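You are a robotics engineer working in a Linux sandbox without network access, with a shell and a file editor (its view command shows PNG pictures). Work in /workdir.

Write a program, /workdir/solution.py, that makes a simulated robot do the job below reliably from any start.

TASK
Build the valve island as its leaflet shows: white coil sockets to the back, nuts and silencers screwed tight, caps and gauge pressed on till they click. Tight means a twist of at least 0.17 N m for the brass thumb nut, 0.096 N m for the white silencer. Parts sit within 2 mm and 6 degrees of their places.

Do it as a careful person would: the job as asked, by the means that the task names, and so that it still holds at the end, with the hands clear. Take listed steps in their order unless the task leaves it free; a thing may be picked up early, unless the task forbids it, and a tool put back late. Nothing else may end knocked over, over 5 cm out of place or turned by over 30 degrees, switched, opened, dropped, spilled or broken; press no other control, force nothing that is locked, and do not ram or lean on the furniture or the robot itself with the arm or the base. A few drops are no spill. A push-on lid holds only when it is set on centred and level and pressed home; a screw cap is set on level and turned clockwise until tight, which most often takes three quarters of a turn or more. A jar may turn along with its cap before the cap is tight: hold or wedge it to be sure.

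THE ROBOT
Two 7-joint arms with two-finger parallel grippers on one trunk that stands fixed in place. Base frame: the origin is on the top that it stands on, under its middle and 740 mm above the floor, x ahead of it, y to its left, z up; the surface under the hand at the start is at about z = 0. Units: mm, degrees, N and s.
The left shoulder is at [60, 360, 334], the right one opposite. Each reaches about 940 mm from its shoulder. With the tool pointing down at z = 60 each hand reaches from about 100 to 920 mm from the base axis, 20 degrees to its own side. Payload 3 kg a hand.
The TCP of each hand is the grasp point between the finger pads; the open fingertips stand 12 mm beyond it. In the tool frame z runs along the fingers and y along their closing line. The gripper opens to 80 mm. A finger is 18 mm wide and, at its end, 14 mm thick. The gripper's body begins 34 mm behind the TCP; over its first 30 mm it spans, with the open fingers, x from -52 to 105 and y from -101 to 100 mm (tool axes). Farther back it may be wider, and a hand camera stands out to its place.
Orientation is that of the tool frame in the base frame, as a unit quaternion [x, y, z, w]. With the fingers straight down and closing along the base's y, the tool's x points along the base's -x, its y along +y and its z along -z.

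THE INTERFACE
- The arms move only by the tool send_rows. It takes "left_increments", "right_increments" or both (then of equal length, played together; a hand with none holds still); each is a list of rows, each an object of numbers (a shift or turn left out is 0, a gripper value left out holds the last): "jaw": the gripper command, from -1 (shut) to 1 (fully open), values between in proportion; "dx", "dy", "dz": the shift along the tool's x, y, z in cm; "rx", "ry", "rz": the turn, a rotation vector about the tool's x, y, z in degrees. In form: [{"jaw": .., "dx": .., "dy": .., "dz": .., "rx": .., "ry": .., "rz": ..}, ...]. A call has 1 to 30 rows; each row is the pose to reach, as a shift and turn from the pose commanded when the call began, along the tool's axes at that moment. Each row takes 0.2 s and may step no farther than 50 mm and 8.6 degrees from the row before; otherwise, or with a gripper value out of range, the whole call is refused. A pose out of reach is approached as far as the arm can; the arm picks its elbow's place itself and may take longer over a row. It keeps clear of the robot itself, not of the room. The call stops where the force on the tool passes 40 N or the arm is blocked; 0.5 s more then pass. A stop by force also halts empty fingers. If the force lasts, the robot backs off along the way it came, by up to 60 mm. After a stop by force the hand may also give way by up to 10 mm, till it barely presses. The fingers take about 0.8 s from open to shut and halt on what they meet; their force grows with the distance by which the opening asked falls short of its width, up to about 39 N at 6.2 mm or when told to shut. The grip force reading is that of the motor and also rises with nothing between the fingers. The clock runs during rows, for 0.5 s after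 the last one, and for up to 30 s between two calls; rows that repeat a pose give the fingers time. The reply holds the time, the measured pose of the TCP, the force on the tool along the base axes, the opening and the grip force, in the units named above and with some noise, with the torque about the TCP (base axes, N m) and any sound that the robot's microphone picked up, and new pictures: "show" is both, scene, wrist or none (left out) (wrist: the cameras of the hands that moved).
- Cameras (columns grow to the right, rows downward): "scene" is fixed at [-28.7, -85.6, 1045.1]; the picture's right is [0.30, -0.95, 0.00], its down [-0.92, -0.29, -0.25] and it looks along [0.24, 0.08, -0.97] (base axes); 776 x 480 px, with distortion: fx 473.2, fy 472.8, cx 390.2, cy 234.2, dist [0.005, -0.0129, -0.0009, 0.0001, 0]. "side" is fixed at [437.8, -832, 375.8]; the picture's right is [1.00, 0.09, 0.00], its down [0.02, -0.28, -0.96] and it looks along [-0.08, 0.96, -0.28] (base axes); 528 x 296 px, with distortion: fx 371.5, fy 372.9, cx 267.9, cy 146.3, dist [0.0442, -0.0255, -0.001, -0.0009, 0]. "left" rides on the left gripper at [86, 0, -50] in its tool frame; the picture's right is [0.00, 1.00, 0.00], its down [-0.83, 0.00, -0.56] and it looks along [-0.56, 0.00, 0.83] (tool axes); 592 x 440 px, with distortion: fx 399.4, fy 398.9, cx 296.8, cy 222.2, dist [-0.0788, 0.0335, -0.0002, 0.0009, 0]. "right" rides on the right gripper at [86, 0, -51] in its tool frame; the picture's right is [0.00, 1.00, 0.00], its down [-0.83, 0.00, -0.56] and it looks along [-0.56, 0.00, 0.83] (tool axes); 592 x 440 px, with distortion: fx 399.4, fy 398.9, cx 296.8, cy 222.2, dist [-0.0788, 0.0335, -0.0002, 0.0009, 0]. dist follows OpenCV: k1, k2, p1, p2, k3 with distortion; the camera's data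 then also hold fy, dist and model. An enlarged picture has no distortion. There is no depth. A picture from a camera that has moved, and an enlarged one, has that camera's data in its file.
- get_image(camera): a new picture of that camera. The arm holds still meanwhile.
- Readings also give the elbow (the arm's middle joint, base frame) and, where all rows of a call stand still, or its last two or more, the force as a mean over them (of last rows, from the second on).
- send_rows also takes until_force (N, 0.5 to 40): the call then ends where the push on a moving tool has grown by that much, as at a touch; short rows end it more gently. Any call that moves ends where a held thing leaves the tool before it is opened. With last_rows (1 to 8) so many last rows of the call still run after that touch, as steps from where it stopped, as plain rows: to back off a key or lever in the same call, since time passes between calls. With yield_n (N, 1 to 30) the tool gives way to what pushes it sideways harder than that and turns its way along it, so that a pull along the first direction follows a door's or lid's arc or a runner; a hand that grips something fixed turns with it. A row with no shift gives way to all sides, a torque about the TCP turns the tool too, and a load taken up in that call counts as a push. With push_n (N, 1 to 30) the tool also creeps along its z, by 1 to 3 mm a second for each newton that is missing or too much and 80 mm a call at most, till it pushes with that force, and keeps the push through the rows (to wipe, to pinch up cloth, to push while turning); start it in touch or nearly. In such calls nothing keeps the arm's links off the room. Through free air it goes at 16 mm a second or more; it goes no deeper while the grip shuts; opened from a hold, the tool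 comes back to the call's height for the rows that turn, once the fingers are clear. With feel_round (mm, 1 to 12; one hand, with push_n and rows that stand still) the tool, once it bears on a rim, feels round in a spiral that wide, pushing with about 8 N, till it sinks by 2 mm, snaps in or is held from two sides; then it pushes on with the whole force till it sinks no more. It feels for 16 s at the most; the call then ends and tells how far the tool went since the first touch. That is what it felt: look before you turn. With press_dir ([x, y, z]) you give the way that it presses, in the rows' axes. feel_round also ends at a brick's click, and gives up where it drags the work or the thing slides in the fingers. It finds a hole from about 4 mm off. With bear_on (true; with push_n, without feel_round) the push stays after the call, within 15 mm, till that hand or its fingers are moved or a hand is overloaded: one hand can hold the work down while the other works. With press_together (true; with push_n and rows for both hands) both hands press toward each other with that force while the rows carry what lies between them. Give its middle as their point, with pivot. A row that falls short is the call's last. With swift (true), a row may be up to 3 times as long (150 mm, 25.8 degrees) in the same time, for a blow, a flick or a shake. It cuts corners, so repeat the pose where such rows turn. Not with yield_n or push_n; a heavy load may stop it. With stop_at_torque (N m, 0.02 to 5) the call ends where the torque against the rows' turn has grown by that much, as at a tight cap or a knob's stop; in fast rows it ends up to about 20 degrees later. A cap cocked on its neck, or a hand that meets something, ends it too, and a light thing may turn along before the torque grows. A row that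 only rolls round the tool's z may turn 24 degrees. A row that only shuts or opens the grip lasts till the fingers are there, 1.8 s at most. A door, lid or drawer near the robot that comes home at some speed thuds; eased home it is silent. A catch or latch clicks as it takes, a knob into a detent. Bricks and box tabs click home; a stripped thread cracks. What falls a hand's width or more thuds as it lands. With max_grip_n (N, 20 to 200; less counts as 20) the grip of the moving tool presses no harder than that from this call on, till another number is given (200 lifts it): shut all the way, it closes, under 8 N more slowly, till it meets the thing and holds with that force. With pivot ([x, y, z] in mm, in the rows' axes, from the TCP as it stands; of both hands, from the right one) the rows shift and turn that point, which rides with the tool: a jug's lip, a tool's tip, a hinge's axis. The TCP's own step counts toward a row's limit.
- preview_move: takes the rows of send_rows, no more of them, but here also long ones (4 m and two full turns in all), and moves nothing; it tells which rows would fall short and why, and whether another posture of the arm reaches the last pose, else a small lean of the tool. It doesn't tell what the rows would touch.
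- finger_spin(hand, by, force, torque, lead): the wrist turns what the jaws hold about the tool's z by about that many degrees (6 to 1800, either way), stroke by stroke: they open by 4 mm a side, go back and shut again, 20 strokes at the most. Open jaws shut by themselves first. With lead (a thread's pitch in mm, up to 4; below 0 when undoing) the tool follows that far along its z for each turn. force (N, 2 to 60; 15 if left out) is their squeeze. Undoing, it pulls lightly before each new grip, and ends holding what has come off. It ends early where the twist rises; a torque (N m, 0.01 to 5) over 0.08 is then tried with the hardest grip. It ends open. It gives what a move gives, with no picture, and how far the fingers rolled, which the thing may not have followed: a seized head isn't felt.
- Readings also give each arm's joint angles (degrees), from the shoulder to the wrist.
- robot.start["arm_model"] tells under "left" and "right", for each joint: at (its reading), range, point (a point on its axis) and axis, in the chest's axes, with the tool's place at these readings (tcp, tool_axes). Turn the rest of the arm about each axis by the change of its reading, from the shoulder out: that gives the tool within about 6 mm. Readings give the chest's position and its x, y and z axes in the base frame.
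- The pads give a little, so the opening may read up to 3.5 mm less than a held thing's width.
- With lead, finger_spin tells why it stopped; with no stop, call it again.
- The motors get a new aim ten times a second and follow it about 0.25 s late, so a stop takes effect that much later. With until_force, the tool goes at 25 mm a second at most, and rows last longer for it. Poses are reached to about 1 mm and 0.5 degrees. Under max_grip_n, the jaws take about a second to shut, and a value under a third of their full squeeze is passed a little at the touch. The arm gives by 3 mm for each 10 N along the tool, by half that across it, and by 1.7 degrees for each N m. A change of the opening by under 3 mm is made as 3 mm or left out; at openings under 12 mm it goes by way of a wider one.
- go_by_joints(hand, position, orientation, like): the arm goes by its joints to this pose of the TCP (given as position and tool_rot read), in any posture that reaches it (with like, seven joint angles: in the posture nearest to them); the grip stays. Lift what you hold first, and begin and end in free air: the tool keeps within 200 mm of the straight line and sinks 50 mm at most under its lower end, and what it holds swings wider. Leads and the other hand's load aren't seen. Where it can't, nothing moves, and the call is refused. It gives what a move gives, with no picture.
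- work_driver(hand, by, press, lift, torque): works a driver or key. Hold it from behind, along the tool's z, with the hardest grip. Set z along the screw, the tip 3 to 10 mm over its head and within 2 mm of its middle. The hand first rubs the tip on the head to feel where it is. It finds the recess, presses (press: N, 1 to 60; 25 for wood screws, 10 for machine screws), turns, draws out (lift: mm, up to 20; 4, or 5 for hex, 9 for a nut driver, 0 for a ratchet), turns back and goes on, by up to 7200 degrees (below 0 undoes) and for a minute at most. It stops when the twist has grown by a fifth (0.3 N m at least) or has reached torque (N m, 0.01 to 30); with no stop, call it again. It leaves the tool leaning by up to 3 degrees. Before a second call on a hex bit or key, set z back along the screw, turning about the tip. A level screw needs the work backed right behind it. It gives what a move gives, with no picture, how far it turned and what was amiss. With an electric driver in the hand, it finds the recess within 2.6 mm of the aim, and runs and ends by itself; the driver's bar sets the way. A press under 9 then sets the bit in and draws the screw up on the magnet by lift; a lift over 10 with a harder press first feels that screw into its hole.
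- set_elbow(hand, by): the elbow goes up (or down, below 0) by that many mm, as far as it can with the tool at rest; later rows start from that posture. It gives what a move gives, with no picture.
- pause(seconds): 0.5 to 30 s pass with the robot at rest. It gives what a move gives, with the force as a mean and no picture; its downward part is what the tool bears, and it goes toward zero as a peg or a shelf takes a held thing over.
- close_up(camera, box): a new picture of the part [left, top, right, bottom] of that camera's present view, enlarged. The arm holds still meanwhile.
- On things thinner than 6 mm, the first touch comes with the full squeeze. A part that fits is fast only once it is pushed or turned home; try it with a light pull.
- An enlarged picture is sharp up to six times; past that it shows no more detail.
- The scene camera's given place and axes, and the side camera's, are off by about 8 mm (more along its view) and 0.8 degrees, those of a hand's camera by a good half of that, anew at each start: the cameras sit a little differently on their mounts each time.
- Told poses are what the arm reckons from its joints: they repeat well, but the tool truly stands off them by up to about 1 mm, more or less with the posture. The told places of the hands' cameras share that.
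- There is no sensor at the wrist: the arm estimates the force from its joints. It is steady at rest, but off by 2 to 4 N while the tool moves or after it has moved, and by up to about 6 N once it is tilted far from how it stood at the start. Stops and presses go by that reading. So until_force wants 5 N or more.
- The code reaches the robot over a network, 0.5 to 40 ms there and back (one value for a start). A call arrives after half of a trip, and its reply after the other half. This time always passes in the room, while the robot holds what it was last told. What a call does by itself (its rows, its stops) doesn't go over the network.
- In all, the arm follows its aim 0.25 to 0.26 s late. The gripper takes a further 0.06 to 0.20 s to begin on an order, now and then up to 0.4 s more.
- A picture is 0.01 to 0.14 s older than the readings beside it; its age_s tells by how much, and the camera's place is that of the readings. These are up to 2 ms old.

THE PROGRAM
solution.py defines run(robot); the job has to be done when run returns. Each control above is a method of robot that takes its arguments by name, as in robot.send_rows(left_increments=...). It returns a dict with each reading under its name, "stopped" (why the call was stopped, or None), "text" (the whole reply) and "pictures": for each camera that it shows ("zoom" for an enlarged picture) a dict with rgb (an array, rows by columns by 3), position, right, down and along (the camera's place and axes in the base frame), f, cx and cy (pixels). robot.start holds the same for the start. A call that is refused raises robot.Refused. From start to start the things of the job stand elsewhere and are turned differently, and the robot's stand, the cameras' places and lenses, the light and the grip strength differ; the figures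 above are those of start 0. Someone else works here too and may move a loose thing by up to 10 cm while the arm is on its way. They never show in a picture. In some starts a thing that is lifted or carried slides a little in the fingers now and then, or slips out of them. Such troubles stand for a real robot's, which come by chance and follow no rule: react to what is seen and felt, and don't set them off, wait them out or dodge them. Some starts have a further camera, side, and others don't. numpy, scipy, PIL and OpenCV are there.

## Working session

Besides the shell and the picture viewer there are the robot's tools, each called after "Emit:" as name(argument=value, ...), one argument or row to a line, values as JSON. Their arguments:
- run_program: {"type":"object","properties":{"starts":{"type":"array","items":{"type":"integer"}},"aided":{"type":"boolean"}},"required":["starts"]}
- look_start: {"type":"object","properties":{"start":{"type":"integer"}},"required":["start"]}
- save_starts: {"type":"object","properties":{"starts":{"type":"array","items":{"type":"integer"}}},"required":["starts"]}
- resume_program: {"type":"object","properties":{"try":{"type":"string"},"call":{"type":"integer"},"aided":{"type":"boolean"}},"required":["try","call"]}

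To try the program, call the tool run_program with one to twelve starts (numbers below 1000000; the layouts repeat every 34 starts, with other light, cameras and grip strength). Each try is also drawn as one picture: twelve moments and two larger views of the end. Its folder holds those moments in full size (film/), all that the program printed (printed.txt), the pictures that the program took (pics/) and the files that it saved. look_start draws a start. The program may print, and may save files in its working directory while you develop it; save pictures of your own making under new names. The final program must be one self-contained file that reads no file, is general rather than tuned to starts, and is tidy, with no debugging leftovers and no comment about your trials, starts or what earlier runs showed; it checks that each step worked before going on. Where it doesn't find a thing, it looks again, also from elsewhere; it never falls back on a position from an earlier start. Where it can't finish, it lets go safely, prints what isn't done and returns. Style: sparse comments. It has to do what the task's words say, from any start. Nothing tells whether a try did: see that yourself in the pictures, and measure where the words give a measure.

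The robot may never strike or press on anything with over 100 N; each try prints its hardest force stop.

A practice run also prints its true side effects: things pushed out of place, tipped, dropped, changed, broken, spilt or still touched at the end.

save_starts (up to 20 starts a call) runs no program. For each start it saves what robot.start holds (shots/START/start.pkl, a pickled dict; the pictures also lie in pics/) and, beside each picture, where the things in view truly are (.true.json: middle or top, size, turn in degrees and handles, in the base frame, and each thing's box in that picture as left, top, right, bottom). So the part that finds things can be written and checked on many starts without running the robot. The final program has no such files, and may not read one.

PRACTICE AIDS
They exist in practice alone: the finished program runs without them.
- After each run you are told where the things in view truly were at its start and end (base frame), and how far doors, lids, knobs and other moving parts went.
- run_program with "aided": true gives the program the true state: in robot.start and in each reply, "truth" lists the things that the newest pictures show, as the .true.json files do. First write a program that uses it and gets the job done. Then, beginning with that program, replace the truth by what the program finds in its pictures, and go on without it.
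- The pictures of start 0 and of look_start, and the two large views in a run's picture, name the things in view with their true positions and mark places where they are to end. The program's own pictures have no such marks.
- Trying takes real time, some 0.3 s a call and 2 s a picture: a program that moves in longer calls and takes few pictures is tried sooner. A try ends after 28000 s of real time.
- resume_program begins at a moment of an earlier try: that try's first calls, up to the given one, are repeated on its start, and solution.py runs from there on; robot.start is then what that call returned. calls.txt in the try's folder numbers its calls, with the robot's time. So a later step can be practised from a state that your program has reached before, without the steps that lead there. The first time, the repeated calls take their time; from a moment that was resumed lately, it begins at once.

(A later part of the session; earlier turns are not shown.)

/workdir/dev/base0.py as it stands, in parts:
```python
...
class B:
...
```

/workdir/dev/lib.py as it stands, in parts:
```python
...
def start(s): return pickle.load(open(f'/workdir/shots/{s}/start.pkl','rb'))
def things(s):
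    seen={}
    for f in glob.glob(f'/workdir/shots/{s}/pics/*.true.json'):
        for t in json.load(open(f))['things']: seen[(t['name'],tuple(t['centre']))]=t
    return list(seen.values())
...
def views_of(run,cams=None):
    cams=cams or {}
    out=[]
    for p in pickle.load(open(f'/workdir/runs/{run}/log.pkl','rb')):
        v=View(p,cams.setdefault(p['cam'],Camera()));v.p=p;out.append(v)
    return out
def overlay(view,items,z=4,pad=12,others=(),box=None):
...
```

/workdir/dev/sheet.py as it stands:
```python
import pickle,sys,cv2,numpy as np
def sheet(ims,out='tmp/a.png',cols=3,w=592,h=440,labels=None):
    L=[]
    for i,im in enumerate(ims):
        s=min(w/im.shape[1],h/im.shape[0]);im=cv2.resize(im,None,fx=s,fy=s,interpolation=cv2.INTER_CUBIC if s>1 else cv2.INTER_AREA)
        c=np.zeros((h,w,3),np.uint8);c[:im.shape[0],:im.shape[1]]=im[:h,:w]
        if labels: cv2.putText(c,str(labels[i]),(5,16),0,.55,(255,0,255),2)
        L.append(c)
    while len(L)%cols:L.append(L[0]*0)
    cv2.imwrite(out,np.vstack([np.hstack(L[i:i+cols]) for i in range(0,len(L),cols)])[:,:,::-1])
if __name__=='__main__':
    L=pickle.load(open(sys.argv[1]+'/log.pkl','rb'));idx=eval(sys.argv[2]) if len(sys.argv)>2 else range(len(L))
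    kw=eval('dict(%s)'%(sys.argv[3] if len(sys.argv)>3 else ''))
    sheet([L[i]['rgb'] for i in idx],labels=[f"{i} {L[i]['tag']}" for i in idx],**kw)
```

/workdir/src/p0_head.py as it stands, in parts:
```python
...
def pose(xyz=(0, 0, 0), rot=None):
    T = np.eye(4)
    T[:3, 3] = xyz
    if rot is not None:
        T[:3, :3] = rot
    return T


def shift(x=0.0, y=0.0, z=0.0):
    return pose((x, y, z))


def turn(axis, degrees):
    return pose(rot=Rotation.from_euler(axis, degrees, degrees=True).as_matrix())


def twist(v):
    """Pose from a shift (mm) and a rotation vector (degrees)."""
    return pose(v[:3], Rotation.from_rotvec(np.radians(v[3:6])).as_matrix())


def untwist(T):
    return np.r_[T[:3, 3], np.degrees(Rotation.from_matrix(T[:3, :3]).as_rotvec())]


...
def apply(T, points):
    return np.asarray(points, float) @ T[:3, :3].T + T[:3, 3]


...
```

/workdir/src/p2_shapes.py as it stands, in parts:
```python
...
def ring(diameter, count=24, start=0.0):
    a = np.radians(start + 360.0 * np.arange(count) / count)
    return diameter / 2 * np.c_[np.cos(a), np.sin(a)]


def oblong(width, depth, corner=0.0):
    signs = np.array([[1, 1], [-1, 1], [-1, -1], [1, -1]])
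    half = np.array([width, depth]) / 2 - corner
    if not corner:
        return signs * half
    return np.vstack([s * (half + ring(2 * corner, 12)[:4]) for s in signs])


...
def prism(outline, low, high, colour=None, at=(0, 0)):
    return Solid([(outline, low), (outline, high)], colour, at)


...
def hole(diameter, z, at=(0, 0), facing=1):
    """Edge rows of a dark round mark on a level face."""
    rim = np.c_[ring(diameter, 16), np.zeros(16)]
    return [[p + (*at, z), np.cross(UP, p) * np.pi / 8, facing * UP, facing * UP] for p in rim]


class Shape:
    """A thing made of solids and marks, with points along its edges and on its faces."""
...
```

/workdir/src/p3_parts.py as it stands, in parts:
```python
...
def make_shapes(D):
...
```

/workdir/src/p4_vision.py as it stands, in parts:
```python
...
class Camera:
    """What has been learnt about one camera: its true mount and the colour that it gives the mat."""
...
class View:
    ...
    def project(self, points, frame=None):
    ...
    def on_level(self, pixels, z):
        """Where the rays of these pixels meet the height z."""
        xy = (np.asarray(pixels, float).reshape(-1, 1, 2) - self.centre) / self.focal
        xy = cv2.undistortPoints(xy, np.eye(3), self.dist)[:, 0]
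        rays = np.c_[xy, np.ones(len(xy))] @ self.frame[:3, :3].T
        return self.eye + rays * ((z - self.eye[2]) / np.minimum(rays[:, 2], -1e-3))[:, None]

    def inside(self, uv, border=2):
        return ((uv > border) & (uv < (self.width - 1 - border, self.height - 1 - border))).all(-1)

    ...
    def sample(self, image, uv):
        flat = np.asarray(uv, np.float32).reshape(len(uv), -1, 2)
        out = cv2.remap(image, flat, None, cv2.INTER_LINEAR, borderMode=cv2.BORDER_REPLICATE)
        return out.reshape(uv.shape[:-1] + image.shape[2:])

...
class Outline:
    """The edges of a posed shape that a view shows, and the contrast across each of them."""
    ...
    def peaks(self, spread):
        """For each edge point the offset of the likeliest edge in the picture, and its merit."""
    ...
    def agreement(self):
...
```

View /workdir/tmp/a.png

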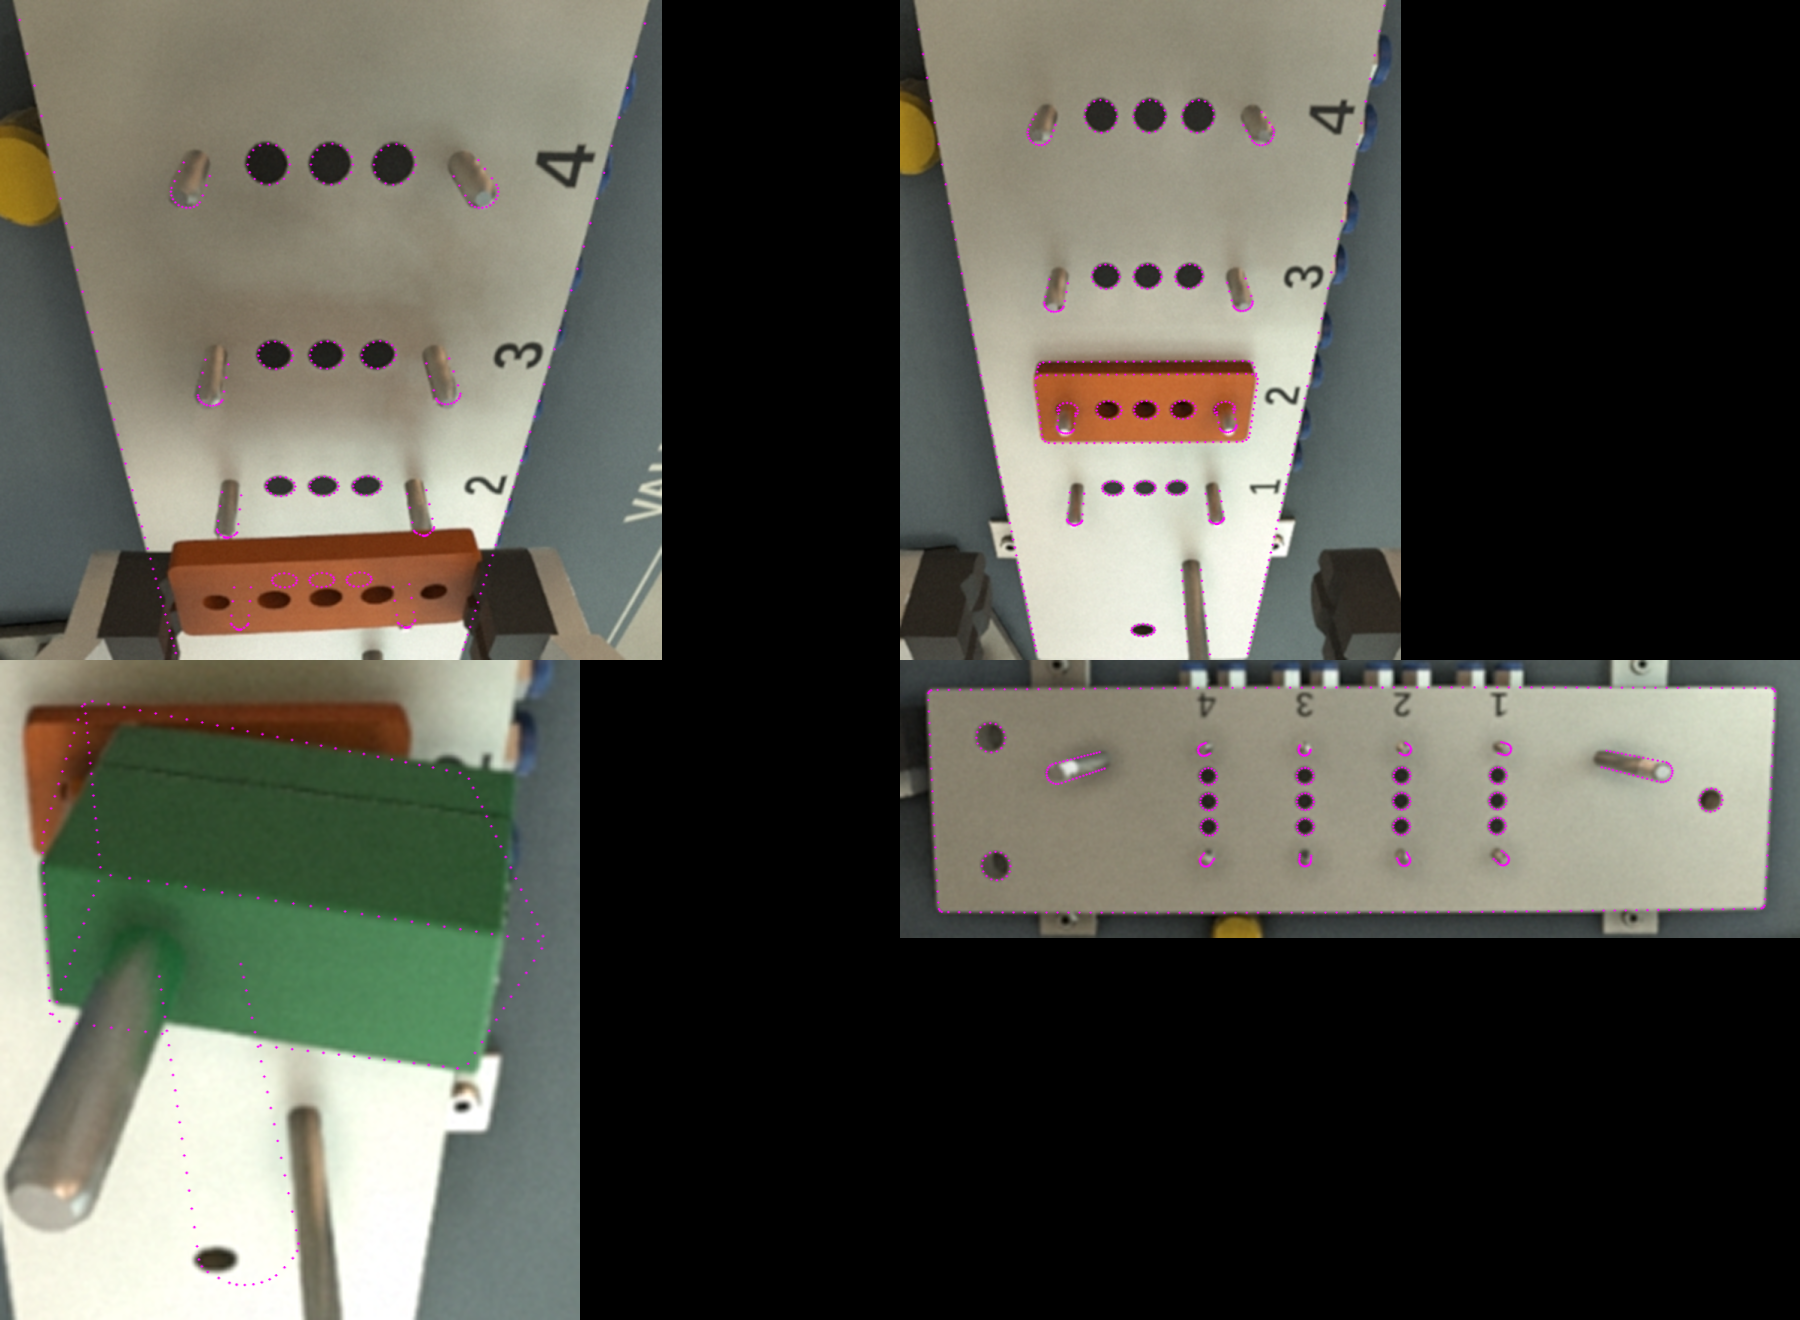

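```bash
cd /workdir/dev; cat > dims.py <<'E'
from lib import *
cam=Camera();d=np.array([-2.9,-8.9,-7.6,-.62,.5,.45]);cam.fix=twist(d)
A=views_of('004_start10',{'right':cam});B=views_of('005_start10',{'right':cam});C=views_of('005_start44')
M=shift(293,29.6,28.7)@turn('z',-90.15)
def cost(views,s,T,others=()):
    c=0;n=0
    for v in views:
        o=Outline(v,s,T,others,4)
        if o.count<6: continue
        off,m=o.peaks(2);w=o.weight*m**2;c+=w@(off**2/(1+off**2/1.));n+=w.sum()
    return c/n
def tune(name,views,T,keys,free,D,steps=(1,.5,.25,.12),others=()):
    def ev(D,T):
        s=make_shapes(D)[name];T=fit(views,s,T,others,free=free,spreads=(3,2,1));return cost(views,s,T,others),T
    best,T=ev(D,T)
    for st in steps:
        for rep in range(2):
          for k in keys:
            for sg in(1,-1):
                while True:
                    E=dict(D);E[k]+=sg*st;c,T2=ev(E,T)
                    if c<best-1e-4: best,T=c,T2;D.update(E)
                    else:break
    print(name,{k:round(D[k],2) for k in keys},untwist(T),round(best,3));return T
def tool(v,h='right'):
    r=v.p['read'];return pose(r[h+'_position'],Rotation.from_quat(r[h+'_tool_rot']).as_matrix())
if __name__=='__main__':
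  D=dict(DIMS);S=make_shapes(D);out=[]
  for t in things(10): print(t['name'],t['centre'],t['size'],t['yaw'],t.get('foot_top_z'),end=' | ')
  print(untwist(tool(B[3])))
  Tt=tool(B[3]);g=shift(*Tt[:2,3],Tt[2,3]-50)@turn('z',-90)@shift(0,-12,0)
  out.append(overlay(B[3],[(S['green'],g)],2,box=(150,200,520,440)))
  p=B[5].on_level([[295,213]],16)[0];a,b=B[5].on_level([[158,183],[410,272]],16);print(a,b,np.linalg.norm(a-b))
  H=shift(*(a+b)[:2]/2,.7)@turn('z',np.degrees(np.arctan2(*(b-a)[1::-1])))
  out+=[overlay(B[i],[(S['holder'],H),(S['silencer'],H@shift(0,0,16))],2) for i in(5,6)]
  g=B[7].on_level([[289,330]],28)[0];print(g,B[8].on_level([[265,320]],28));G=shift(*g[:2],.7)
  out+=[overlay(B[i],[(S['gauge'],G)],4) for i in(7,8)]
  t=[t for t in things(10) if t['name']=='solenoid coil' and t['centre'][0]>200 and abs(t['centre'][1]+130)<40][0]
  K=shift(*t['centre'][:2],.7)@turn('z',t['yaw'])@shift(0,-4.5,0)
  out.append(overlay(B[6],[(S['coil'],K)],4))
  sheet(out,'/workdir/tmp/a.png',3,600,480)
E
python3 dims.py
```

```text
orange seal plate [368.0, 327.0, 17.0] [22.0, 52.0, 5.0] -80.0 [14.0, 19.0] | orange seal plate [377.0, 276.0, 17.0] [22.0, 52.0, 5.0] -80.0 [14.0, 19.0] | orange seal plate [386.0, 225.0, 17.0] [22.0, 52.0, 5.0] -80.0 [14.0, 19.0] | orange seal plate [395.0, 174.0, 17.0] [22.0, 52.0, 5.0] -80.0 [14.0, 19.0] | blue valve [244.0, 323.0, 35.0] [22.0, 52.0, 69.0] 105.0 [0.0, 69.0] | red valve [314.0, 496.0, 35.0] [22.0, 52.0, 69.0] -49.0 [0.0, 69.0] | green valve [124.0, 47.0, 35.0] [22.0, 52.0, 69.0] -80.0 [0.0, 69.0] | black blanking block [161.0, 301.0, 16.0] [22.0, 52.0, 32.0] -175.0 [0.0, 32.0] | clamp bar [450.0, 263.0, 18.0] [198.0, 16.0, 8.0] -80.0 [14.0, 22.0] | solenoid coil [276.0, -140.0, 14.0] [22.0, 33.0, 28.0] -82.0 [0.0, 28.0] | solenoid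 coil [223.0, -170.0, 14.0] [22.0, 33.0, 28.0] -130.0 [0.0, 28.0] | solenoid coil [344.0, -322.0, 14.0] [22.0, 33.0, 28.0] -55.0 [0.0, 28.0] | brass thumb nut [431.0, 55.0, 8.0] [25.0, 24.0, 15.0] 86.0 [0.0, 15.0] | brass thumb nut [250.0, -320.0, 8.0] [25.0, 24.0, 15.0] 137.0 [0.0, 15.0] | yellow coil cap [346.0, -13.0, 7.0] [18.0, 18.0, 14.0] -47.0 [0.0, 14.0] | yellow coil cap [259.0, -273.0, 7.0] [18.0, 18.0, 14.0] -180.0 [0.0, 14.0] | [ 294.     48.     88.2   127.29 -127.11   -0.54]
[ 358.59 -203.33   16.  ] [408.09 -93.    16.  ] 120.92671329040897
[ 504.36 -249.47   28.  ] [[ 502.4 -244.5   28. ]]
```

View /workdir/tmp/a.png

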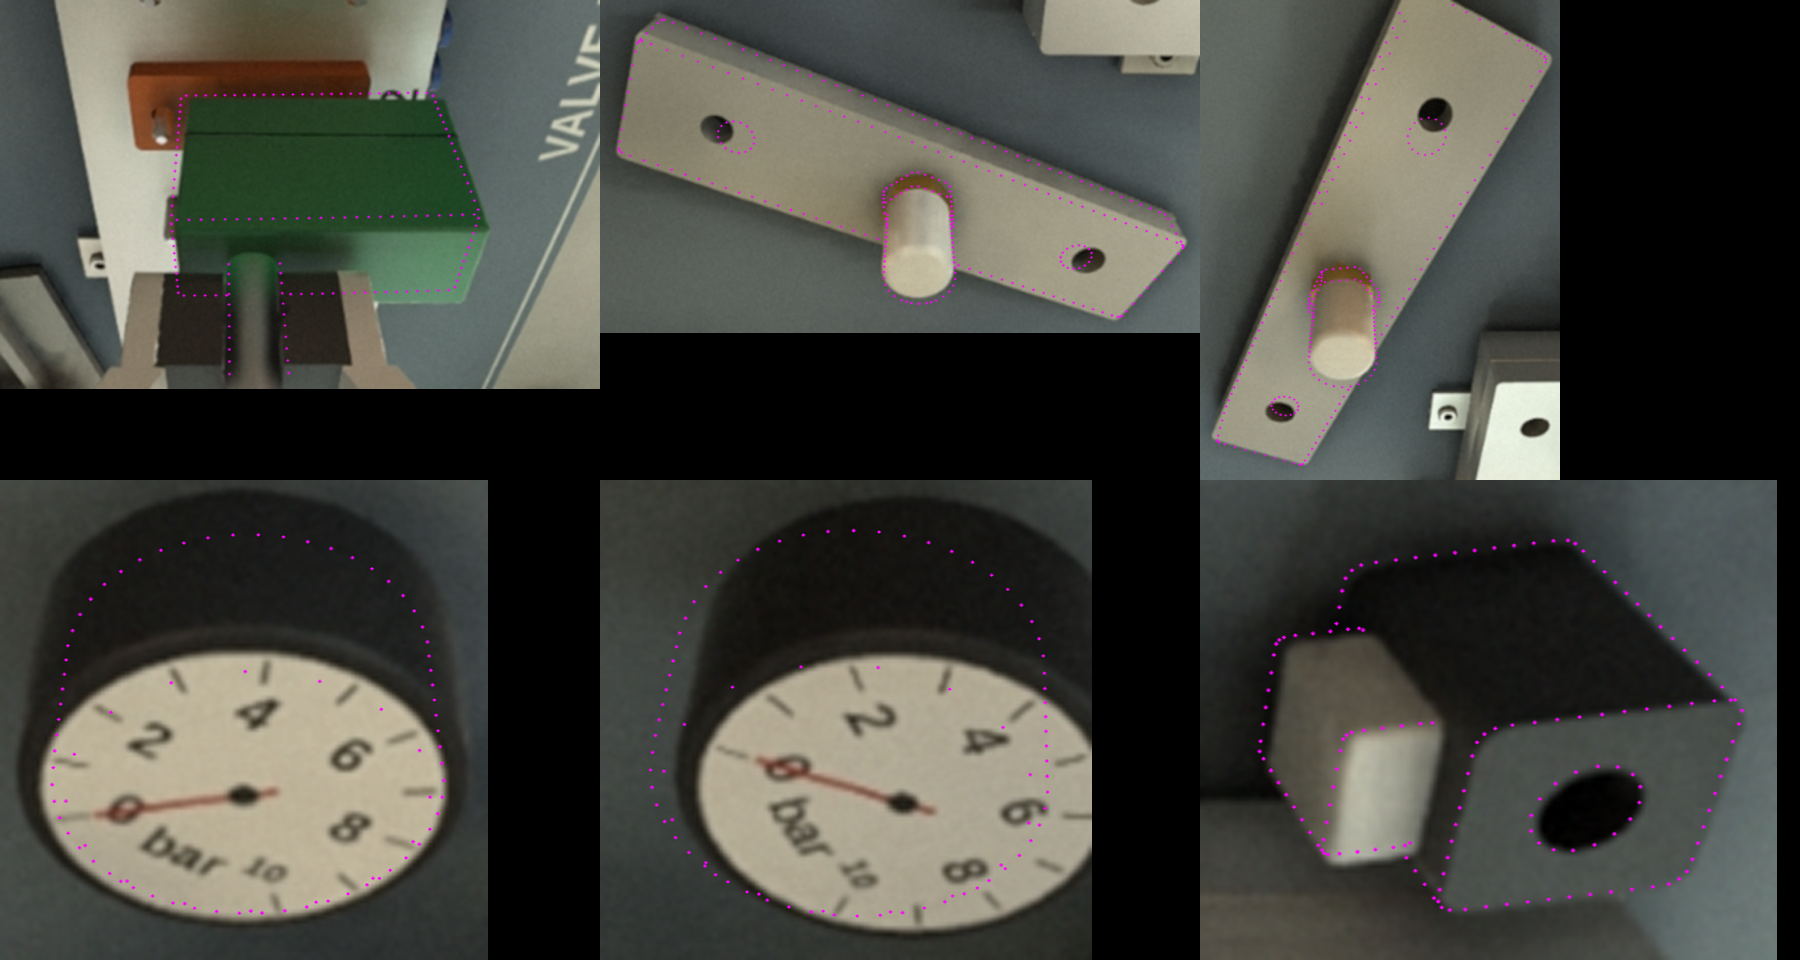

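```bash
cd /workdir/dev; cat > dims2.py <<'E'
from dims import *
D=dict(DIMS);D.update(hs=60,hw=40,hl=172,hh0=8.4,hh1=10,hh2=10,g0=16,g1=36,gd=40,dial=36,wt=32);S=make_shapes(D);out=[]
TB=(5,5,.01,.01,.01,10)
Tt=tool(B[3]);g=shift(*Tt[:2,3],Tt[2,3]-47)@turn('z',-90)@shift(0,-12,0)
g=fit([B[3]],S['green'],g,free=(3,3,3,1,1,3),spreads=(8,6,4,3,2,1))
g=tune('green',[B[3]],g,['back','stem'],(3,3,3,1,1,3),D);print(untwist(inv(Tt)@g))
a,b=B[5].on_level([[158,183],[410,272]],16)
H=shift(*(a+b)[:2]/2,.7)@turn('z',np.degrees(np.arctan2(*(b-a)[1::-1])))
H=tune('holder',B[5:7],H,'hl hw hz hs hh0 hh2'.split(),TB,D)
Sl=tune('silencer',B[5:7],H@shift(0,0,D['hz'])@turn('z',20),'hex hh wd wt'.split(),(2,2,.01,.01,.01,30),D);print(untwist(inv(H)@Sl))
gg=B[7].on_level([[289,330]],36)[0];print(gg,B[8].on_level([[265,320]],36));G=shift(*gg[:2],.7)
G=fit(B[7:9],S['gauge'],G,free=TB,spreads=(8,6,4,2))
G=tune('gauge',B[7:9],G,'g0 g1 gd dial'.split(),TB,D)
K=shift(276,-140,.7)@turn('z',-82)@shift(0,-4.5,0)
K=tune('coil',[B[6]],K,'cw cl cy sw sl s0 s1 ch'.split(),TB,D)
N=tune('nut',[B[4],B[3]]+A[:0],shift(431,55,.7),'nd nh nhole'.split(),TB,D)
P=tune('cap',B[1:5],shift(346,-13,.7),'kd kh kt'.split(),TB,D)
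E_=tune('seal',[B[2]],M@shift(-17,0,0),'sealr sh1 sh2'.split(),TB,D)
S=make_shapes(D)
out=[overlay(B[3],[(S['green'],g)],2,box=(150,200,520,440))]+[overlay(B[i],[(S['holder'],H),(S['silencer'],Sl)],2) for i in(5,6)]+[overlay(B[7],[(S['gauge'],G)],4),overlay(B[6],[(S['coil'],K)],4),overlay(B[4],[(S['nut'],N)],4),overlay(B[1],[(S['cap'],P)],4)]
# lying silencer
a,b=B[6].on_level([[55,170],[88,235]],10);L=shift(*(a+.15*(b-a))[:2],10.2)@turn('z',np.degrees(np.arctan2(*(b-a)[1::-1])))@turn('y',90)@turn('z',30)
L=fit([B[i] for i in(5,6,7,8)],S['silencer'],L,free=(5,5,.5,3,3,10),spreads=(10,8,6,4,2,1))
L=tune('silencer',[B[i] for i in(5,6,7,8)],L,'td tl hex hh wd wt'.split(),(5,5,2,3,3,10),D);S=make_shapes(D);print(L)
out+=[overlay(B[i],[(S['silencer'],L)],4) for i in(6,7)]
sheet(out,'/workdir/tmp/a.png',3,600,400)
E
time python3 dims2.py
```

```text
green {'back': 13, 'stem': 8.75} [280.55  46.72  40.58  -3.06  -0.74 -90.4 ] 0.113
[  1.39  13.18  47.69 178.8    0.8   -4.03]
holder {'hl': 171.25, 'hw': 40.25, 'hz': 15, 'hs': 60.5, 'hh0': 8.9, 'hh2': 10.75} [ 383.57 -148.46    0.71   -0.01    0.     65.88] 0.158
silencer {'hex': 21.25, 'hh': 7.37, 'wd': 18.25, 'wt': 32.25} [ 383.6  -148.63   15.71   -0.01    0.     95.85] 0.113
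[-0.15 -0.1  15.   -0.   -0.   29.97]
[ 494.78 -249.31   36.  ] [[ 494.44 -249.03   36.  ]]
gauge {'g0': 17.37, 'g1': 36.62, 'gd': 40, 'dial': 35.5} [ 493.6  -249.68    0.71    0.     -0.      0.89] 0.102
coil {'cw': 22.25, 'cl': 23.25, 'cy': 0.5, 'sw': 16, 'sl': 9, 's0': 7.5, 's1': 22.75, 'ch': 9.5} [ 270.94 -140.37    0.7     0.      0.    -82.25] 0.104
nut {'nd': 25.0, 'nh': 15.5, 'nhole': 6.0} [429.83  52.53   0.7   -0.    -0.    -3.99] 0.191
cap {'kd': 18, 'kh': 15, 'kt': 1.5} [345.14 -14.55   0.7    0.     0.     4.08] 0.145
seal {'sealr': 2, 'sh1': 5, 'sh2': 5.5} [293.49  46.51  28.7    0.     0.   -90.32] 0.07
silencer {'td': 10.0, 'tl': 7.25, 'hex': 21.0, 'hh': 6.87, 'wd': 18.0, 'wt': 31.5} [ 480.05 -163.27   10.07  -61.51   85.74   94.84] 0.281
[[  -0.45   -0.88   -0.14  480.05]
 [  -0.06   -0.13    0.99 -163.27]
 [  -0.89    0.45    0.01   10.07]
 [   0.      0.      0.      1.  ]]
real	1m17.589s
user	1m17.548s
sys	0m0.175s
```

View /workdir/tmp/a.png

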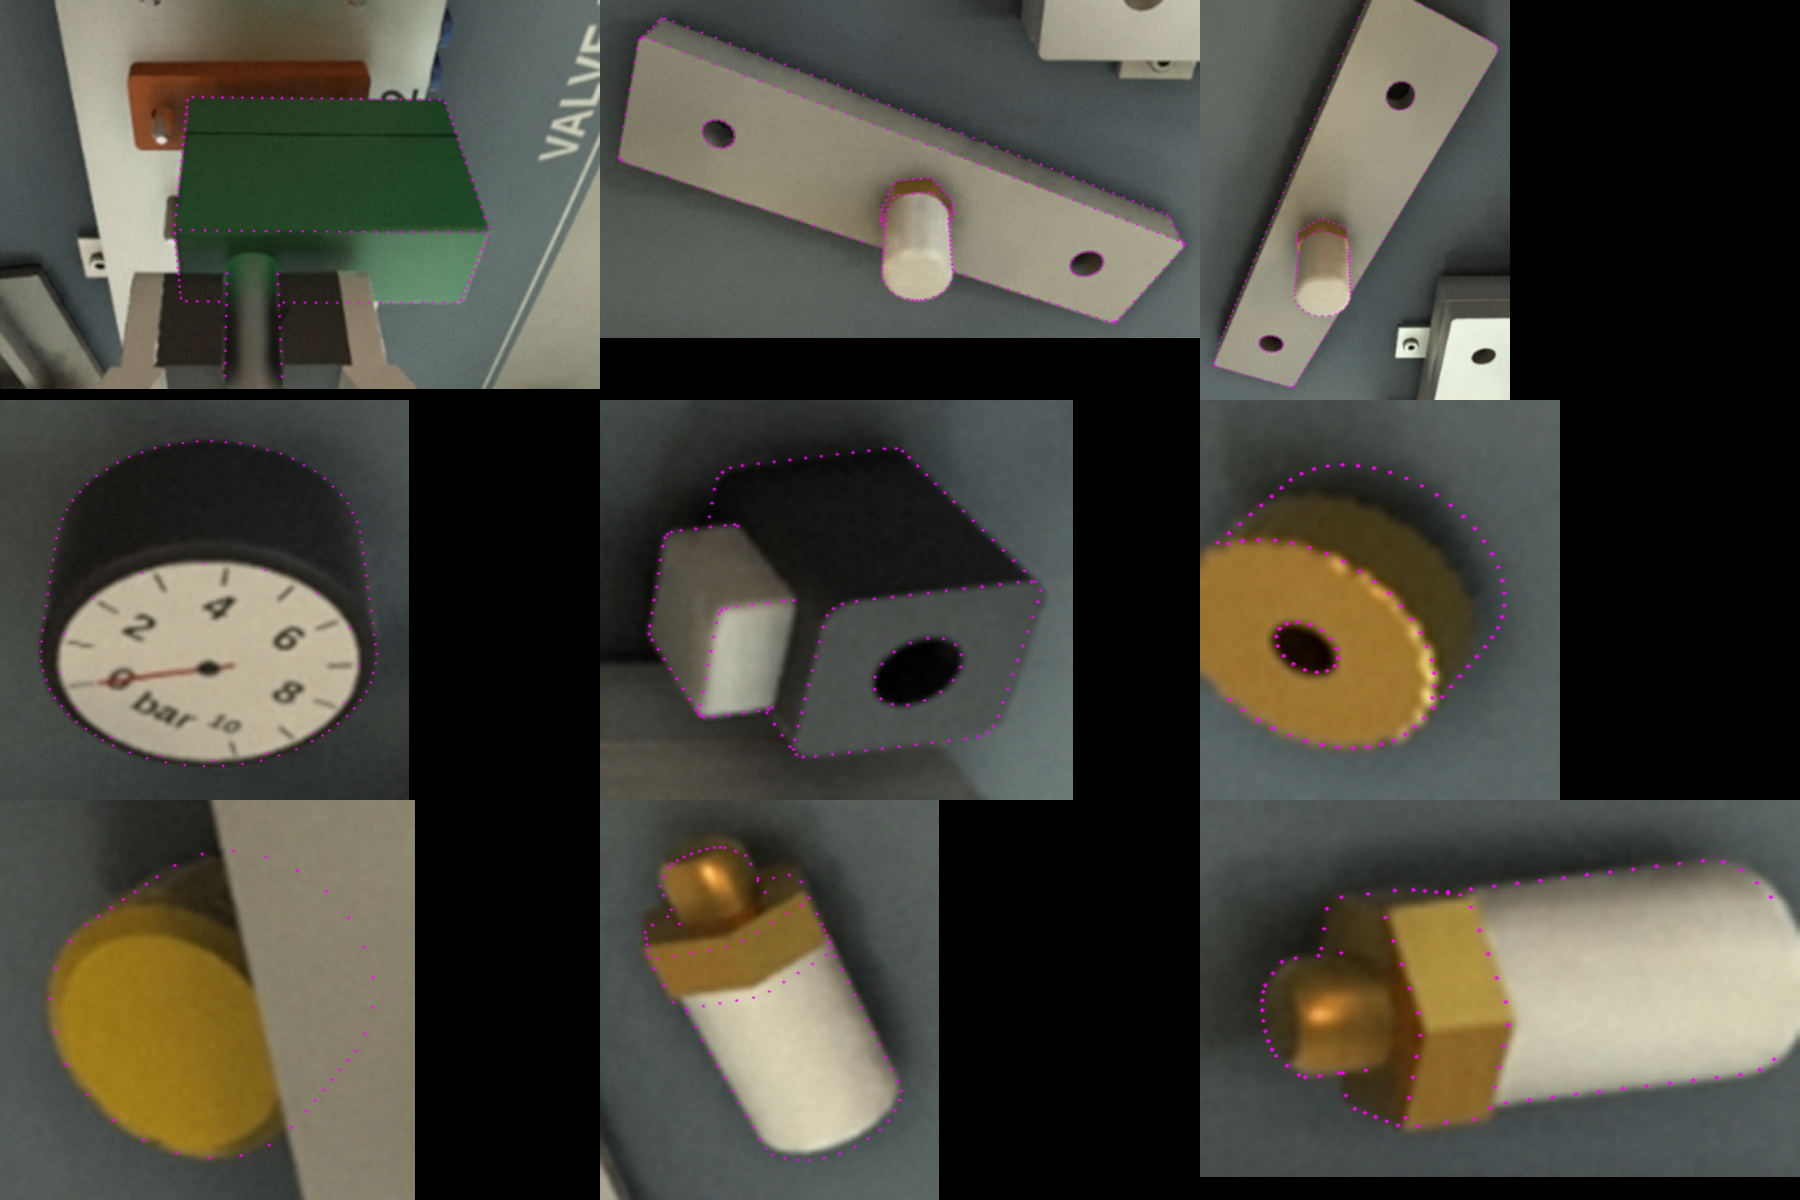

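```bash
cd /workdir
grep -n "jaw" runs/005_start10/printed.txt | head; head -c 900 runs/005_start10/calls.txt; tail -n 2 runs/005_start10/calls.txt | cut -c1-200; ls -l --time-style=full-iso runs/005_start10/pics/*.png | awk '{print $7,$9}'; grep -n "close_up\|get_image" runs/005_start10/calls.txt | cut -c1-80
cd dev; python3 - <<'E'
from lib import *
out=[]
for s in(10,22):
    d=start(s)['pictures'];print(d.keys())
    out+=[d[c]['rgb'] for c in('scene','right','left')]
sheet(out,'/workdir/tmp/a.png',3,776,480)
E
```

```text
5:right jaw 0 -> 50.9 41.6 [-1.4, -1.1, 0.5] 
13:right jaw 60 -> 60.0 0.0 [0.4, 0.1, 0.2] 
18:right jaw 0 -> 8.4 42.0 [-0.6, -0.6, 0.1] 
25:right jaw 60 -> 59.7 0.0 [-0.7, -0.3, 1.2] 
1 2.0 s send_rows
2 5.7 s send_rows
3 7.3 s send_rows
4 8.4 s send_rows
5 9.6 s send_rows
6 11.7 s send_rows
7 13.4 s send_rows
8 15.1 s send_rows
9 15.2 s get_image
10 16.7 s send_rows
11 18.4 s send_rows
12 19.9 s send_rows
13 21.1 s send_rows
14 22.2 s send_rows
15 22.3 s get_image
16 25.8 s send_rows
17 26.9 s pause
18 28.3 s send_rows
19 29.9 s send_rows
20 29.9 s get_image
21 31.3 s send_rows
22 32.8 s send_rows
23 34.4 s send_rows
24 35.5 s send_rows
25 36.7 s send_rows
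26 38.4 s send_rows
27 39.8 s send_rows
28 41.5 s send_rows
29 43.0 s send_rows
30 44.6 s send_rows
31 46.1 s send_rows
32 47.3 s send_rows
33 48.4 s send_rows
34 48.5 s get_image
35 49.7 s send_rows
36 50.7 s pause
37 52.9 s send_rows
38 54.5 s send_rows
39 54.5 s get_image
40 55.5 s send_rows
41 58.4 s send_rows
42 59.5 s send_rows
43 59.5 s get_image
44 62.4 s send_rows
45 62.5 s get_image
46 63.6 s send_rows
4751 69.5 s get_image
52 69.6 s get_image
00:00:00.000000000 runs/005_start10/pics/000_left.png
00:00:00.000000000 runs/005_start10/pics/000_right.png
00:00:00.000000000 runs/005_start10/pics/000_scene.png
00:00:00.000000000 runs/005_start10/pics/000_side.png
00:00:00.000000000 runs/005_start10/pics/011_right.png
00:00:00.000000000 runs/005_start10/pics/018_right.png
00:00:00.000000000 runs/005_start10/pics/024_right.png
00:00:00.000000000 runs/005_start10/pics/042_right.png
00:00:00.000000000 runs/005_start10/pics/048_right.png
00:00:00.000000000 runs/005_start10/pics/052_right.png
00:00:00.000000000 runs/005_start10/pics/055_right.png
00:00:00.000000000 runs/005_start10/pics/060_right.png
00:00:00.000000000 runs/005_start10/pics/062_right.png
00:00:00.000000000 runs/005_start10/pics/063_scene.png
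9:9 15.2 s get_image
15:15 22.3 s get_image
20:20 29.9 s get_image
34:34 48.5 s get_image
39:39 54.5 s get_image
43:43 59.5 s get_image
45:45 62.5 s get_image
49:49 67.9 s get_image
51:51 69.5 s get_image
52:52 69.6 s get_image
dict_keys(['scene', 'right', 'left', 'side'])
dict_keys(['scene', 'right', 'left', 'side'])
```

View /workdir/tmp/a.png

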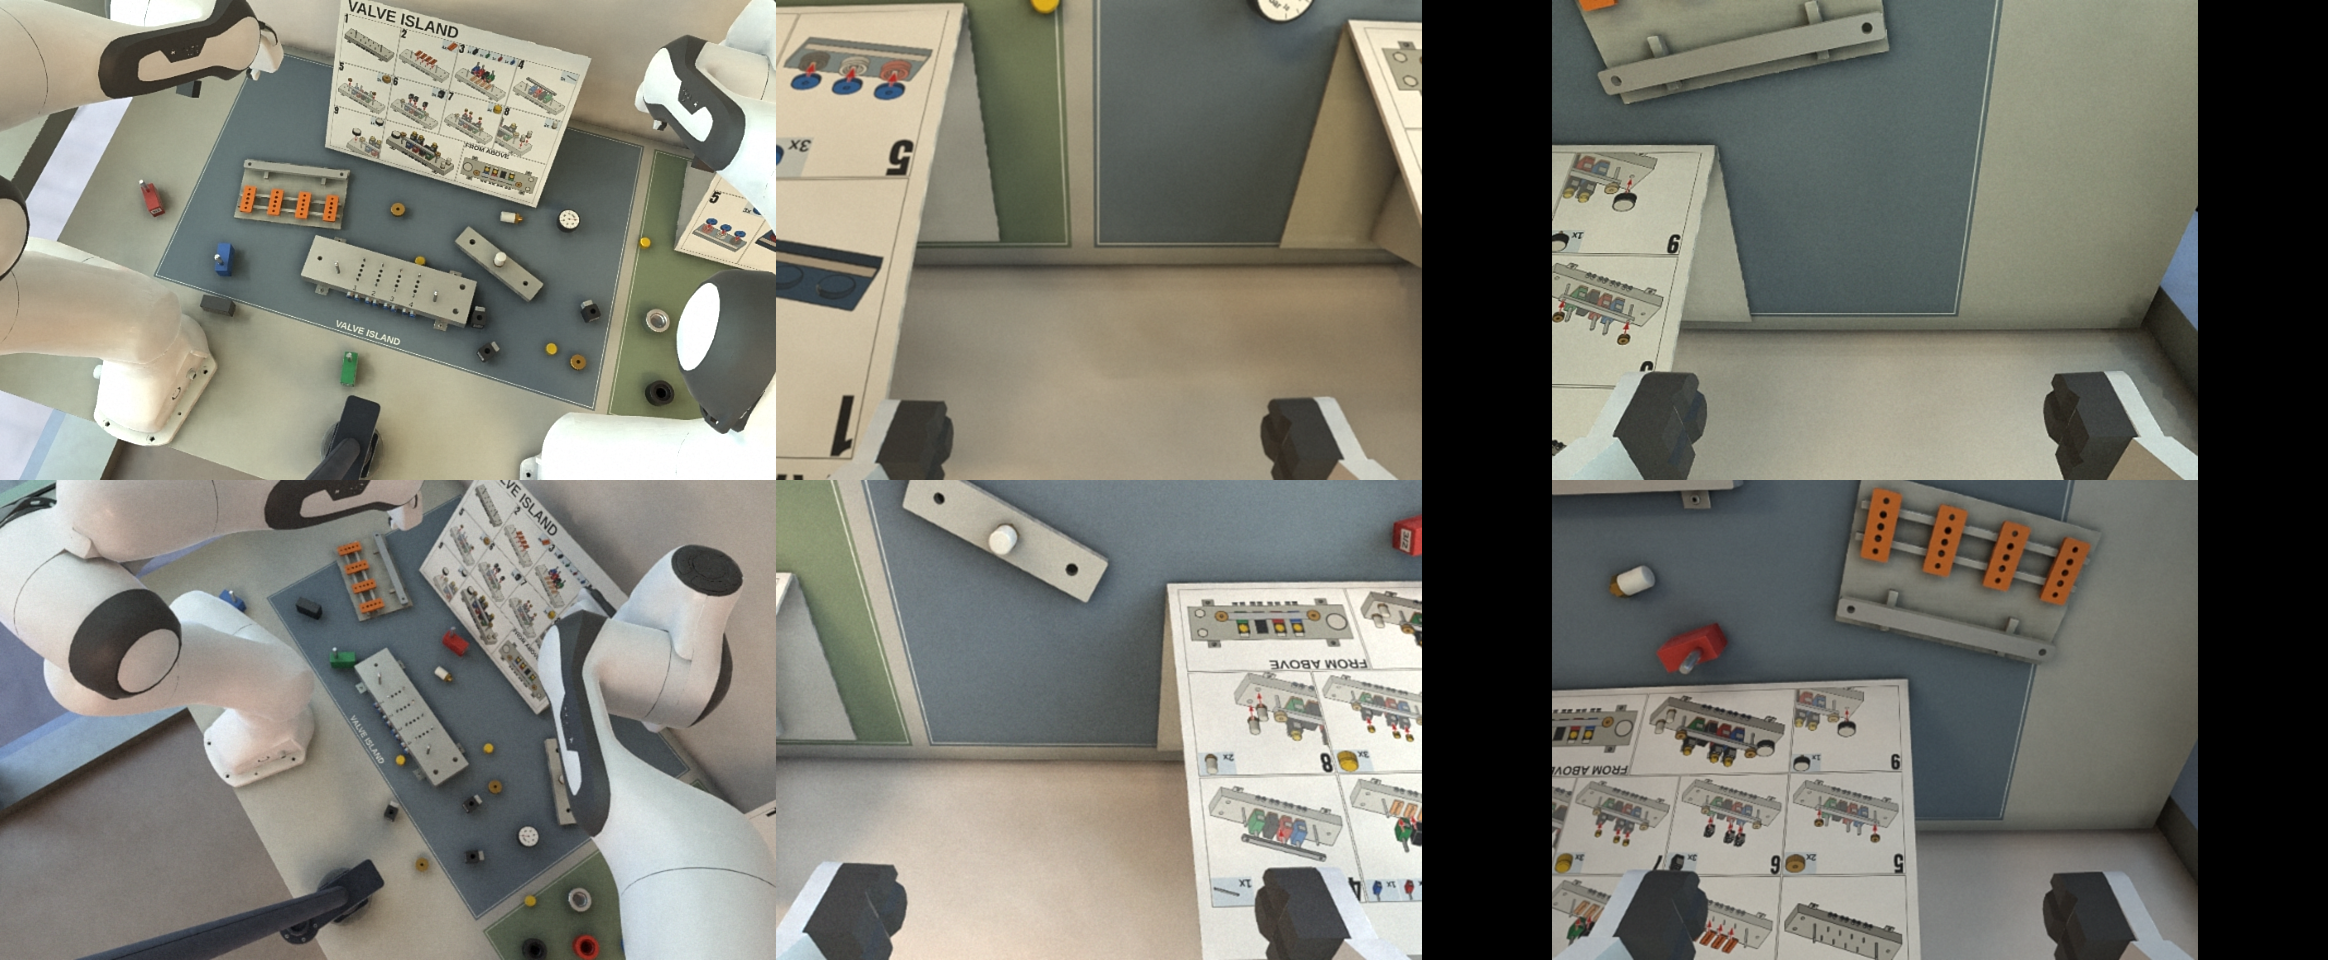

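```bash
cd /workdir; cat > src/p3_parts.py <<'E'


# ---------------------------------------------------------------- the kit

TONES = [None, "hole", "black", "white", "orange", "red", "green", "blue", "brass", "yellow"]

# The island's frame has x to the right, y to the back and its origin on the manifold's top.
STATIONS = (-51.0, -17.0, 17.0, 51.0)
STUDS = ((-88.0, -15.0), (88.0, -15.0))
EXHAUSTS = ((128.0, -23.0), (128.0, 23.0))
GAUGE_PORT = (-128.0, 0.0)
PORTS = [(u, v) for u in STATIONS for v in (-9.0, 0.0, 9.0)]
DECK, STEM_BACK = 28.0, 13.0


def through(diameter, height, at=(0, 0)):
    return [hole(diameter, height, at), hole(diameter, 0, at, -1)]


def valve(colour):
    return Shape([prism(oblong(22, 52), 0, 32, colour), rod(9, 32, 69, at=(0, STEM_BACK), tip=1.5)])


SHAPES = {
    "manifold": Shape([prism(oblong(300, 80, 1.5), -DECK, 0)]
                      + [rod(4, 0, 12, at=(u, v), tip=1.2) for u in STATIONS for v in (-19, 19)]
                      + [rod(6, 0, 55.5, at=p, tip=1) for p in STUDS],
                      [hole(6, 0, p) for p in PORTS] + [hole(10.4, 0, p) for p in EXHAUSTS]
                      + [hole(8.4, 0, GAUGE_PORT)], 4.0),
    "holder": Shape([prism(oblong(171, 40, 1.5), 0, 15)], [hole(9.6, 15, (x, 0)) for x in (-60.3, 0, 60.3)], 4.0),
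    "seal": Shape([prism(oblong(22, 52, 2), 0, 5, "orange")],
                  [h for v in (-19, -9, 0, 9, 19) for h in through(4.8 if abs(v) > 9 else 5.7, 5, (0, v))]),
    "blue valve": valve("blue"),
    "red valve": valve("red"),
    "green valve": valve("green"),
    "block": Shape([prism(oblong(22, 52), 0, 32, "black")]),
    "bar": Shape([prism(oblong(198, 16, 2), 0, 8)], through(7, 8, (-88, 0)) + through(7, 8, (88, 0)), 3.0),
    "nut": Shape([rod(14, 0, 5, "brass"), rod(24.5, 5, 15, "brass")], through(6.2, 15)),
    "coil": Shape([prism(oblong(22, 24, 2), 0, 28, "black"), prism(oblong(16, 9, 1), 7, 23, "white", (0, 16.5))],
                  through(9.6, 28)),
    "cap": Shape([rod(18, 0, 14, "yellow", tip=1.5)], [hole(9, 0, facing=-1)]),
    "silencer": Shape([rod(10, -8, 0, "brass", foot=1.5), prism(ring(20.8, 6), 0, 7, "brass"),
                       rod(18, 7, 32, "white", tip=1.5)]),
    "gauge": Shape([rod(8, 0, 17, "brass"), rod(40, 17, 36.3, "black", foot=1, tip=1)], [hole(35.5, 36.3)]),
}
E
cat > src/p5_find.py <<'E'


# ---------------------------------------------------------------- finding things

def plan_view(view, frame, xs, ys):
    """The picture as seen square-on in the frame's xy plane, rows along ys, and where it is valid."""
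    x, y = np.meshgrid(xs, ys)
    uv = view.project(apply(frame, np.stack([x, y, 0 * x], -1)))
    return view.sample(view.smooth, uv), view.inside(uv)


def spot_manifold(view):
    """The island's frame from the twelve port dots in one picture, and how well they match."""
    xs, ys = np.arange(-650.0, 350.0), np.arange(130.0, 480.0)
    base = shift(z=DECK) @ turn("z", -90)
    flat, valid = plan_view(view, base, xs, ys)
    grey = np.log(flat.mean(2) + 8)
    dark = cv2.morphologyEx(grey, cv2.MORPH_BLACKHAT, cv2.getStructuringElement(cv2.MORPH_ELLIPSE, (13, 13)))
    dark = (dark * valid).astype(np.float32)
    best = (0.0, None)
    for angle in np.arange(-21.0, 22.0, 3.0):
        pattern = np.zeros((91, 151), np.float32)
        for x, y, _ in apply(turn("z", angle), np.c_[PORTS, np.zeros(12)]):
            cv2.circle(pattern, (round(16 * (75 + x)), round(16 * (45 + y))), 44, 1.0, -1, shift=4)
        pattern = cv2.GaussianBlur(pattern, (0, 0), 1.3)
        match = cv2.matchTemplate(dark, pattern, cv2.TM_CCOEFF_NORMED)
        match *= cv2.matchTemplate(dark, pattern / pattern.sum(), cv2.TM_CCORR) > 0.08
        _, score, _, (col, row) = cv2.minMaxLoc(match)
        if score > best[0]:
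            best = (score, base @ shift(xs[col + 75], ys[row + 45]) @ turn("z", angle))
    return best
E
cd dev; cat > leaf.py <<'E'
from lib import *
out=[];Ms={}
for s in range(34):
    v=View(start(s)['pictures']['scene'],Camera())
    t=time.time();sc,M=spot_manifold(v)
    if M is not None: M=fit([v],SHAPES['manifold'],M,free=(9,9,9,.01,.01,5))
    print(s,round(sc,2),untwist(M)[[0,1,2,5]] if M is not None else None,round(Outline(v,SHAPES['manifold'],M).agreement(),2),end=' | ')
    Ms[s]=M
    im,_=plan_view(v,M@shift(z=-28),np.arange(-600,900,3.4),np.arange(500,-250,-3.4))
    im=im.astype(np.uint8)
    for u in(-200,200,500): cv2.line(im,(int((u+600)/3.4),0),(int((u+600)/3.4),300),(255,0,255))
    cv2.line(im,(0,int(300/3.4)),(500,int(300/3.4)),(255,0,255))
    out.append(im)
pickle.dump(Ms,open('/workdir/tmp/Ms.pkl','wb'))
sheet(out[:24],'/workdir/tmp/a.png',4,442,221,labels=range(34))
E
python3 leaf.py
```

```text
0 0.74 [292.28  29.43  37.89 -89.71] 0.91 | 1 0.68 [299.2   23.24  36.31 -89.27] 0.86 | 2 0.61 [295.39 139.42  28.08 -90.13] 0.92 | 3 0.7 [312.9   41.07  30.02 -90.44] 0.9 | 4 0.35 [318.48 112.1   26.73 -72.74] 0.29 | 5 0.64 [290.15 -18.63  23.17 -90.01] 0.89 | 6 0.79 [284.06  29.68  29.46 -90.19] 0.93 | 7 0.69 [293.56 -47.31  24.99 -89.23] 0.9 | 8 0.68 [307.44 -62.8   18.37 -90.25] 0.92 | 9 0.72 [303.89 -71.32  20.29 -89.54] 0.9 | 10 0.71 [292.79  29.28  24.4  -90.01] 0.9 | 11 0.69 [301.92 -72.18  37.55 -90.1 ] 0.8 | 12 0.76 [244.56  75.85  37.54 -89.28] 0.91 | 13 0.69 [287.32 147.43  32.35 -89.94] 0.87 | 14 0.75 [298.51 -24.65  34.79 -89.82] 0.91 | 15 0.75 [294.67  88.23  21.52 -89.8 ] 0.93 | 16 0.7 [284.86 129.09  41.95 -89.9 ] 0.88 | 17 0.57 [294.61 118.81  40.07 -90.  ] 0.82 | 18 0.71 [298.37 -19.19  37.9  -90.02] 0.8 | 19 0.73 [290.97 232.56  24.62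 -89.26] 0.78 | 20 0.57 [276.01  23.95  14.61 -89.09] 0.9 | 21 0.71 [286.87  16.48  42.51 -89.7 ] 0.9 | 22 0.68 [280.61 228.11  25.93 -90.33] 0.74 | 23 0.76 [288.63 -15.39  23.24 -90.24] 0.84 | 24 0.66 [278.7  222.07  28.09 -90.17] 0.8 | 25 0.64 [281.95 -72.9   25.32 -90.18] 0.87 | 26 0.74 [288.66 -69.55  19.22 -90.35] 0.91 | 27 0.69 [297.92  50.06  35.6  -89.13] 0.9 | 28 0.8 [282.82 -49.83  18.28 -90.37] 0.89 | 29 0.48 [286.46 327.93  21.43 -89.6 ] 0.67 | 30 0.74 [298.15 142.27  21.89 -90.53] 0.91 | 31 0.81 [281.04  34.03  25.66 -89.64] 0.93 | 32 0.75 [305.06 115.41  32.46 -89.76] 0.92 | 33 0.68 [304.46  50.38  28.13 -90.74] 0.89 | 
```

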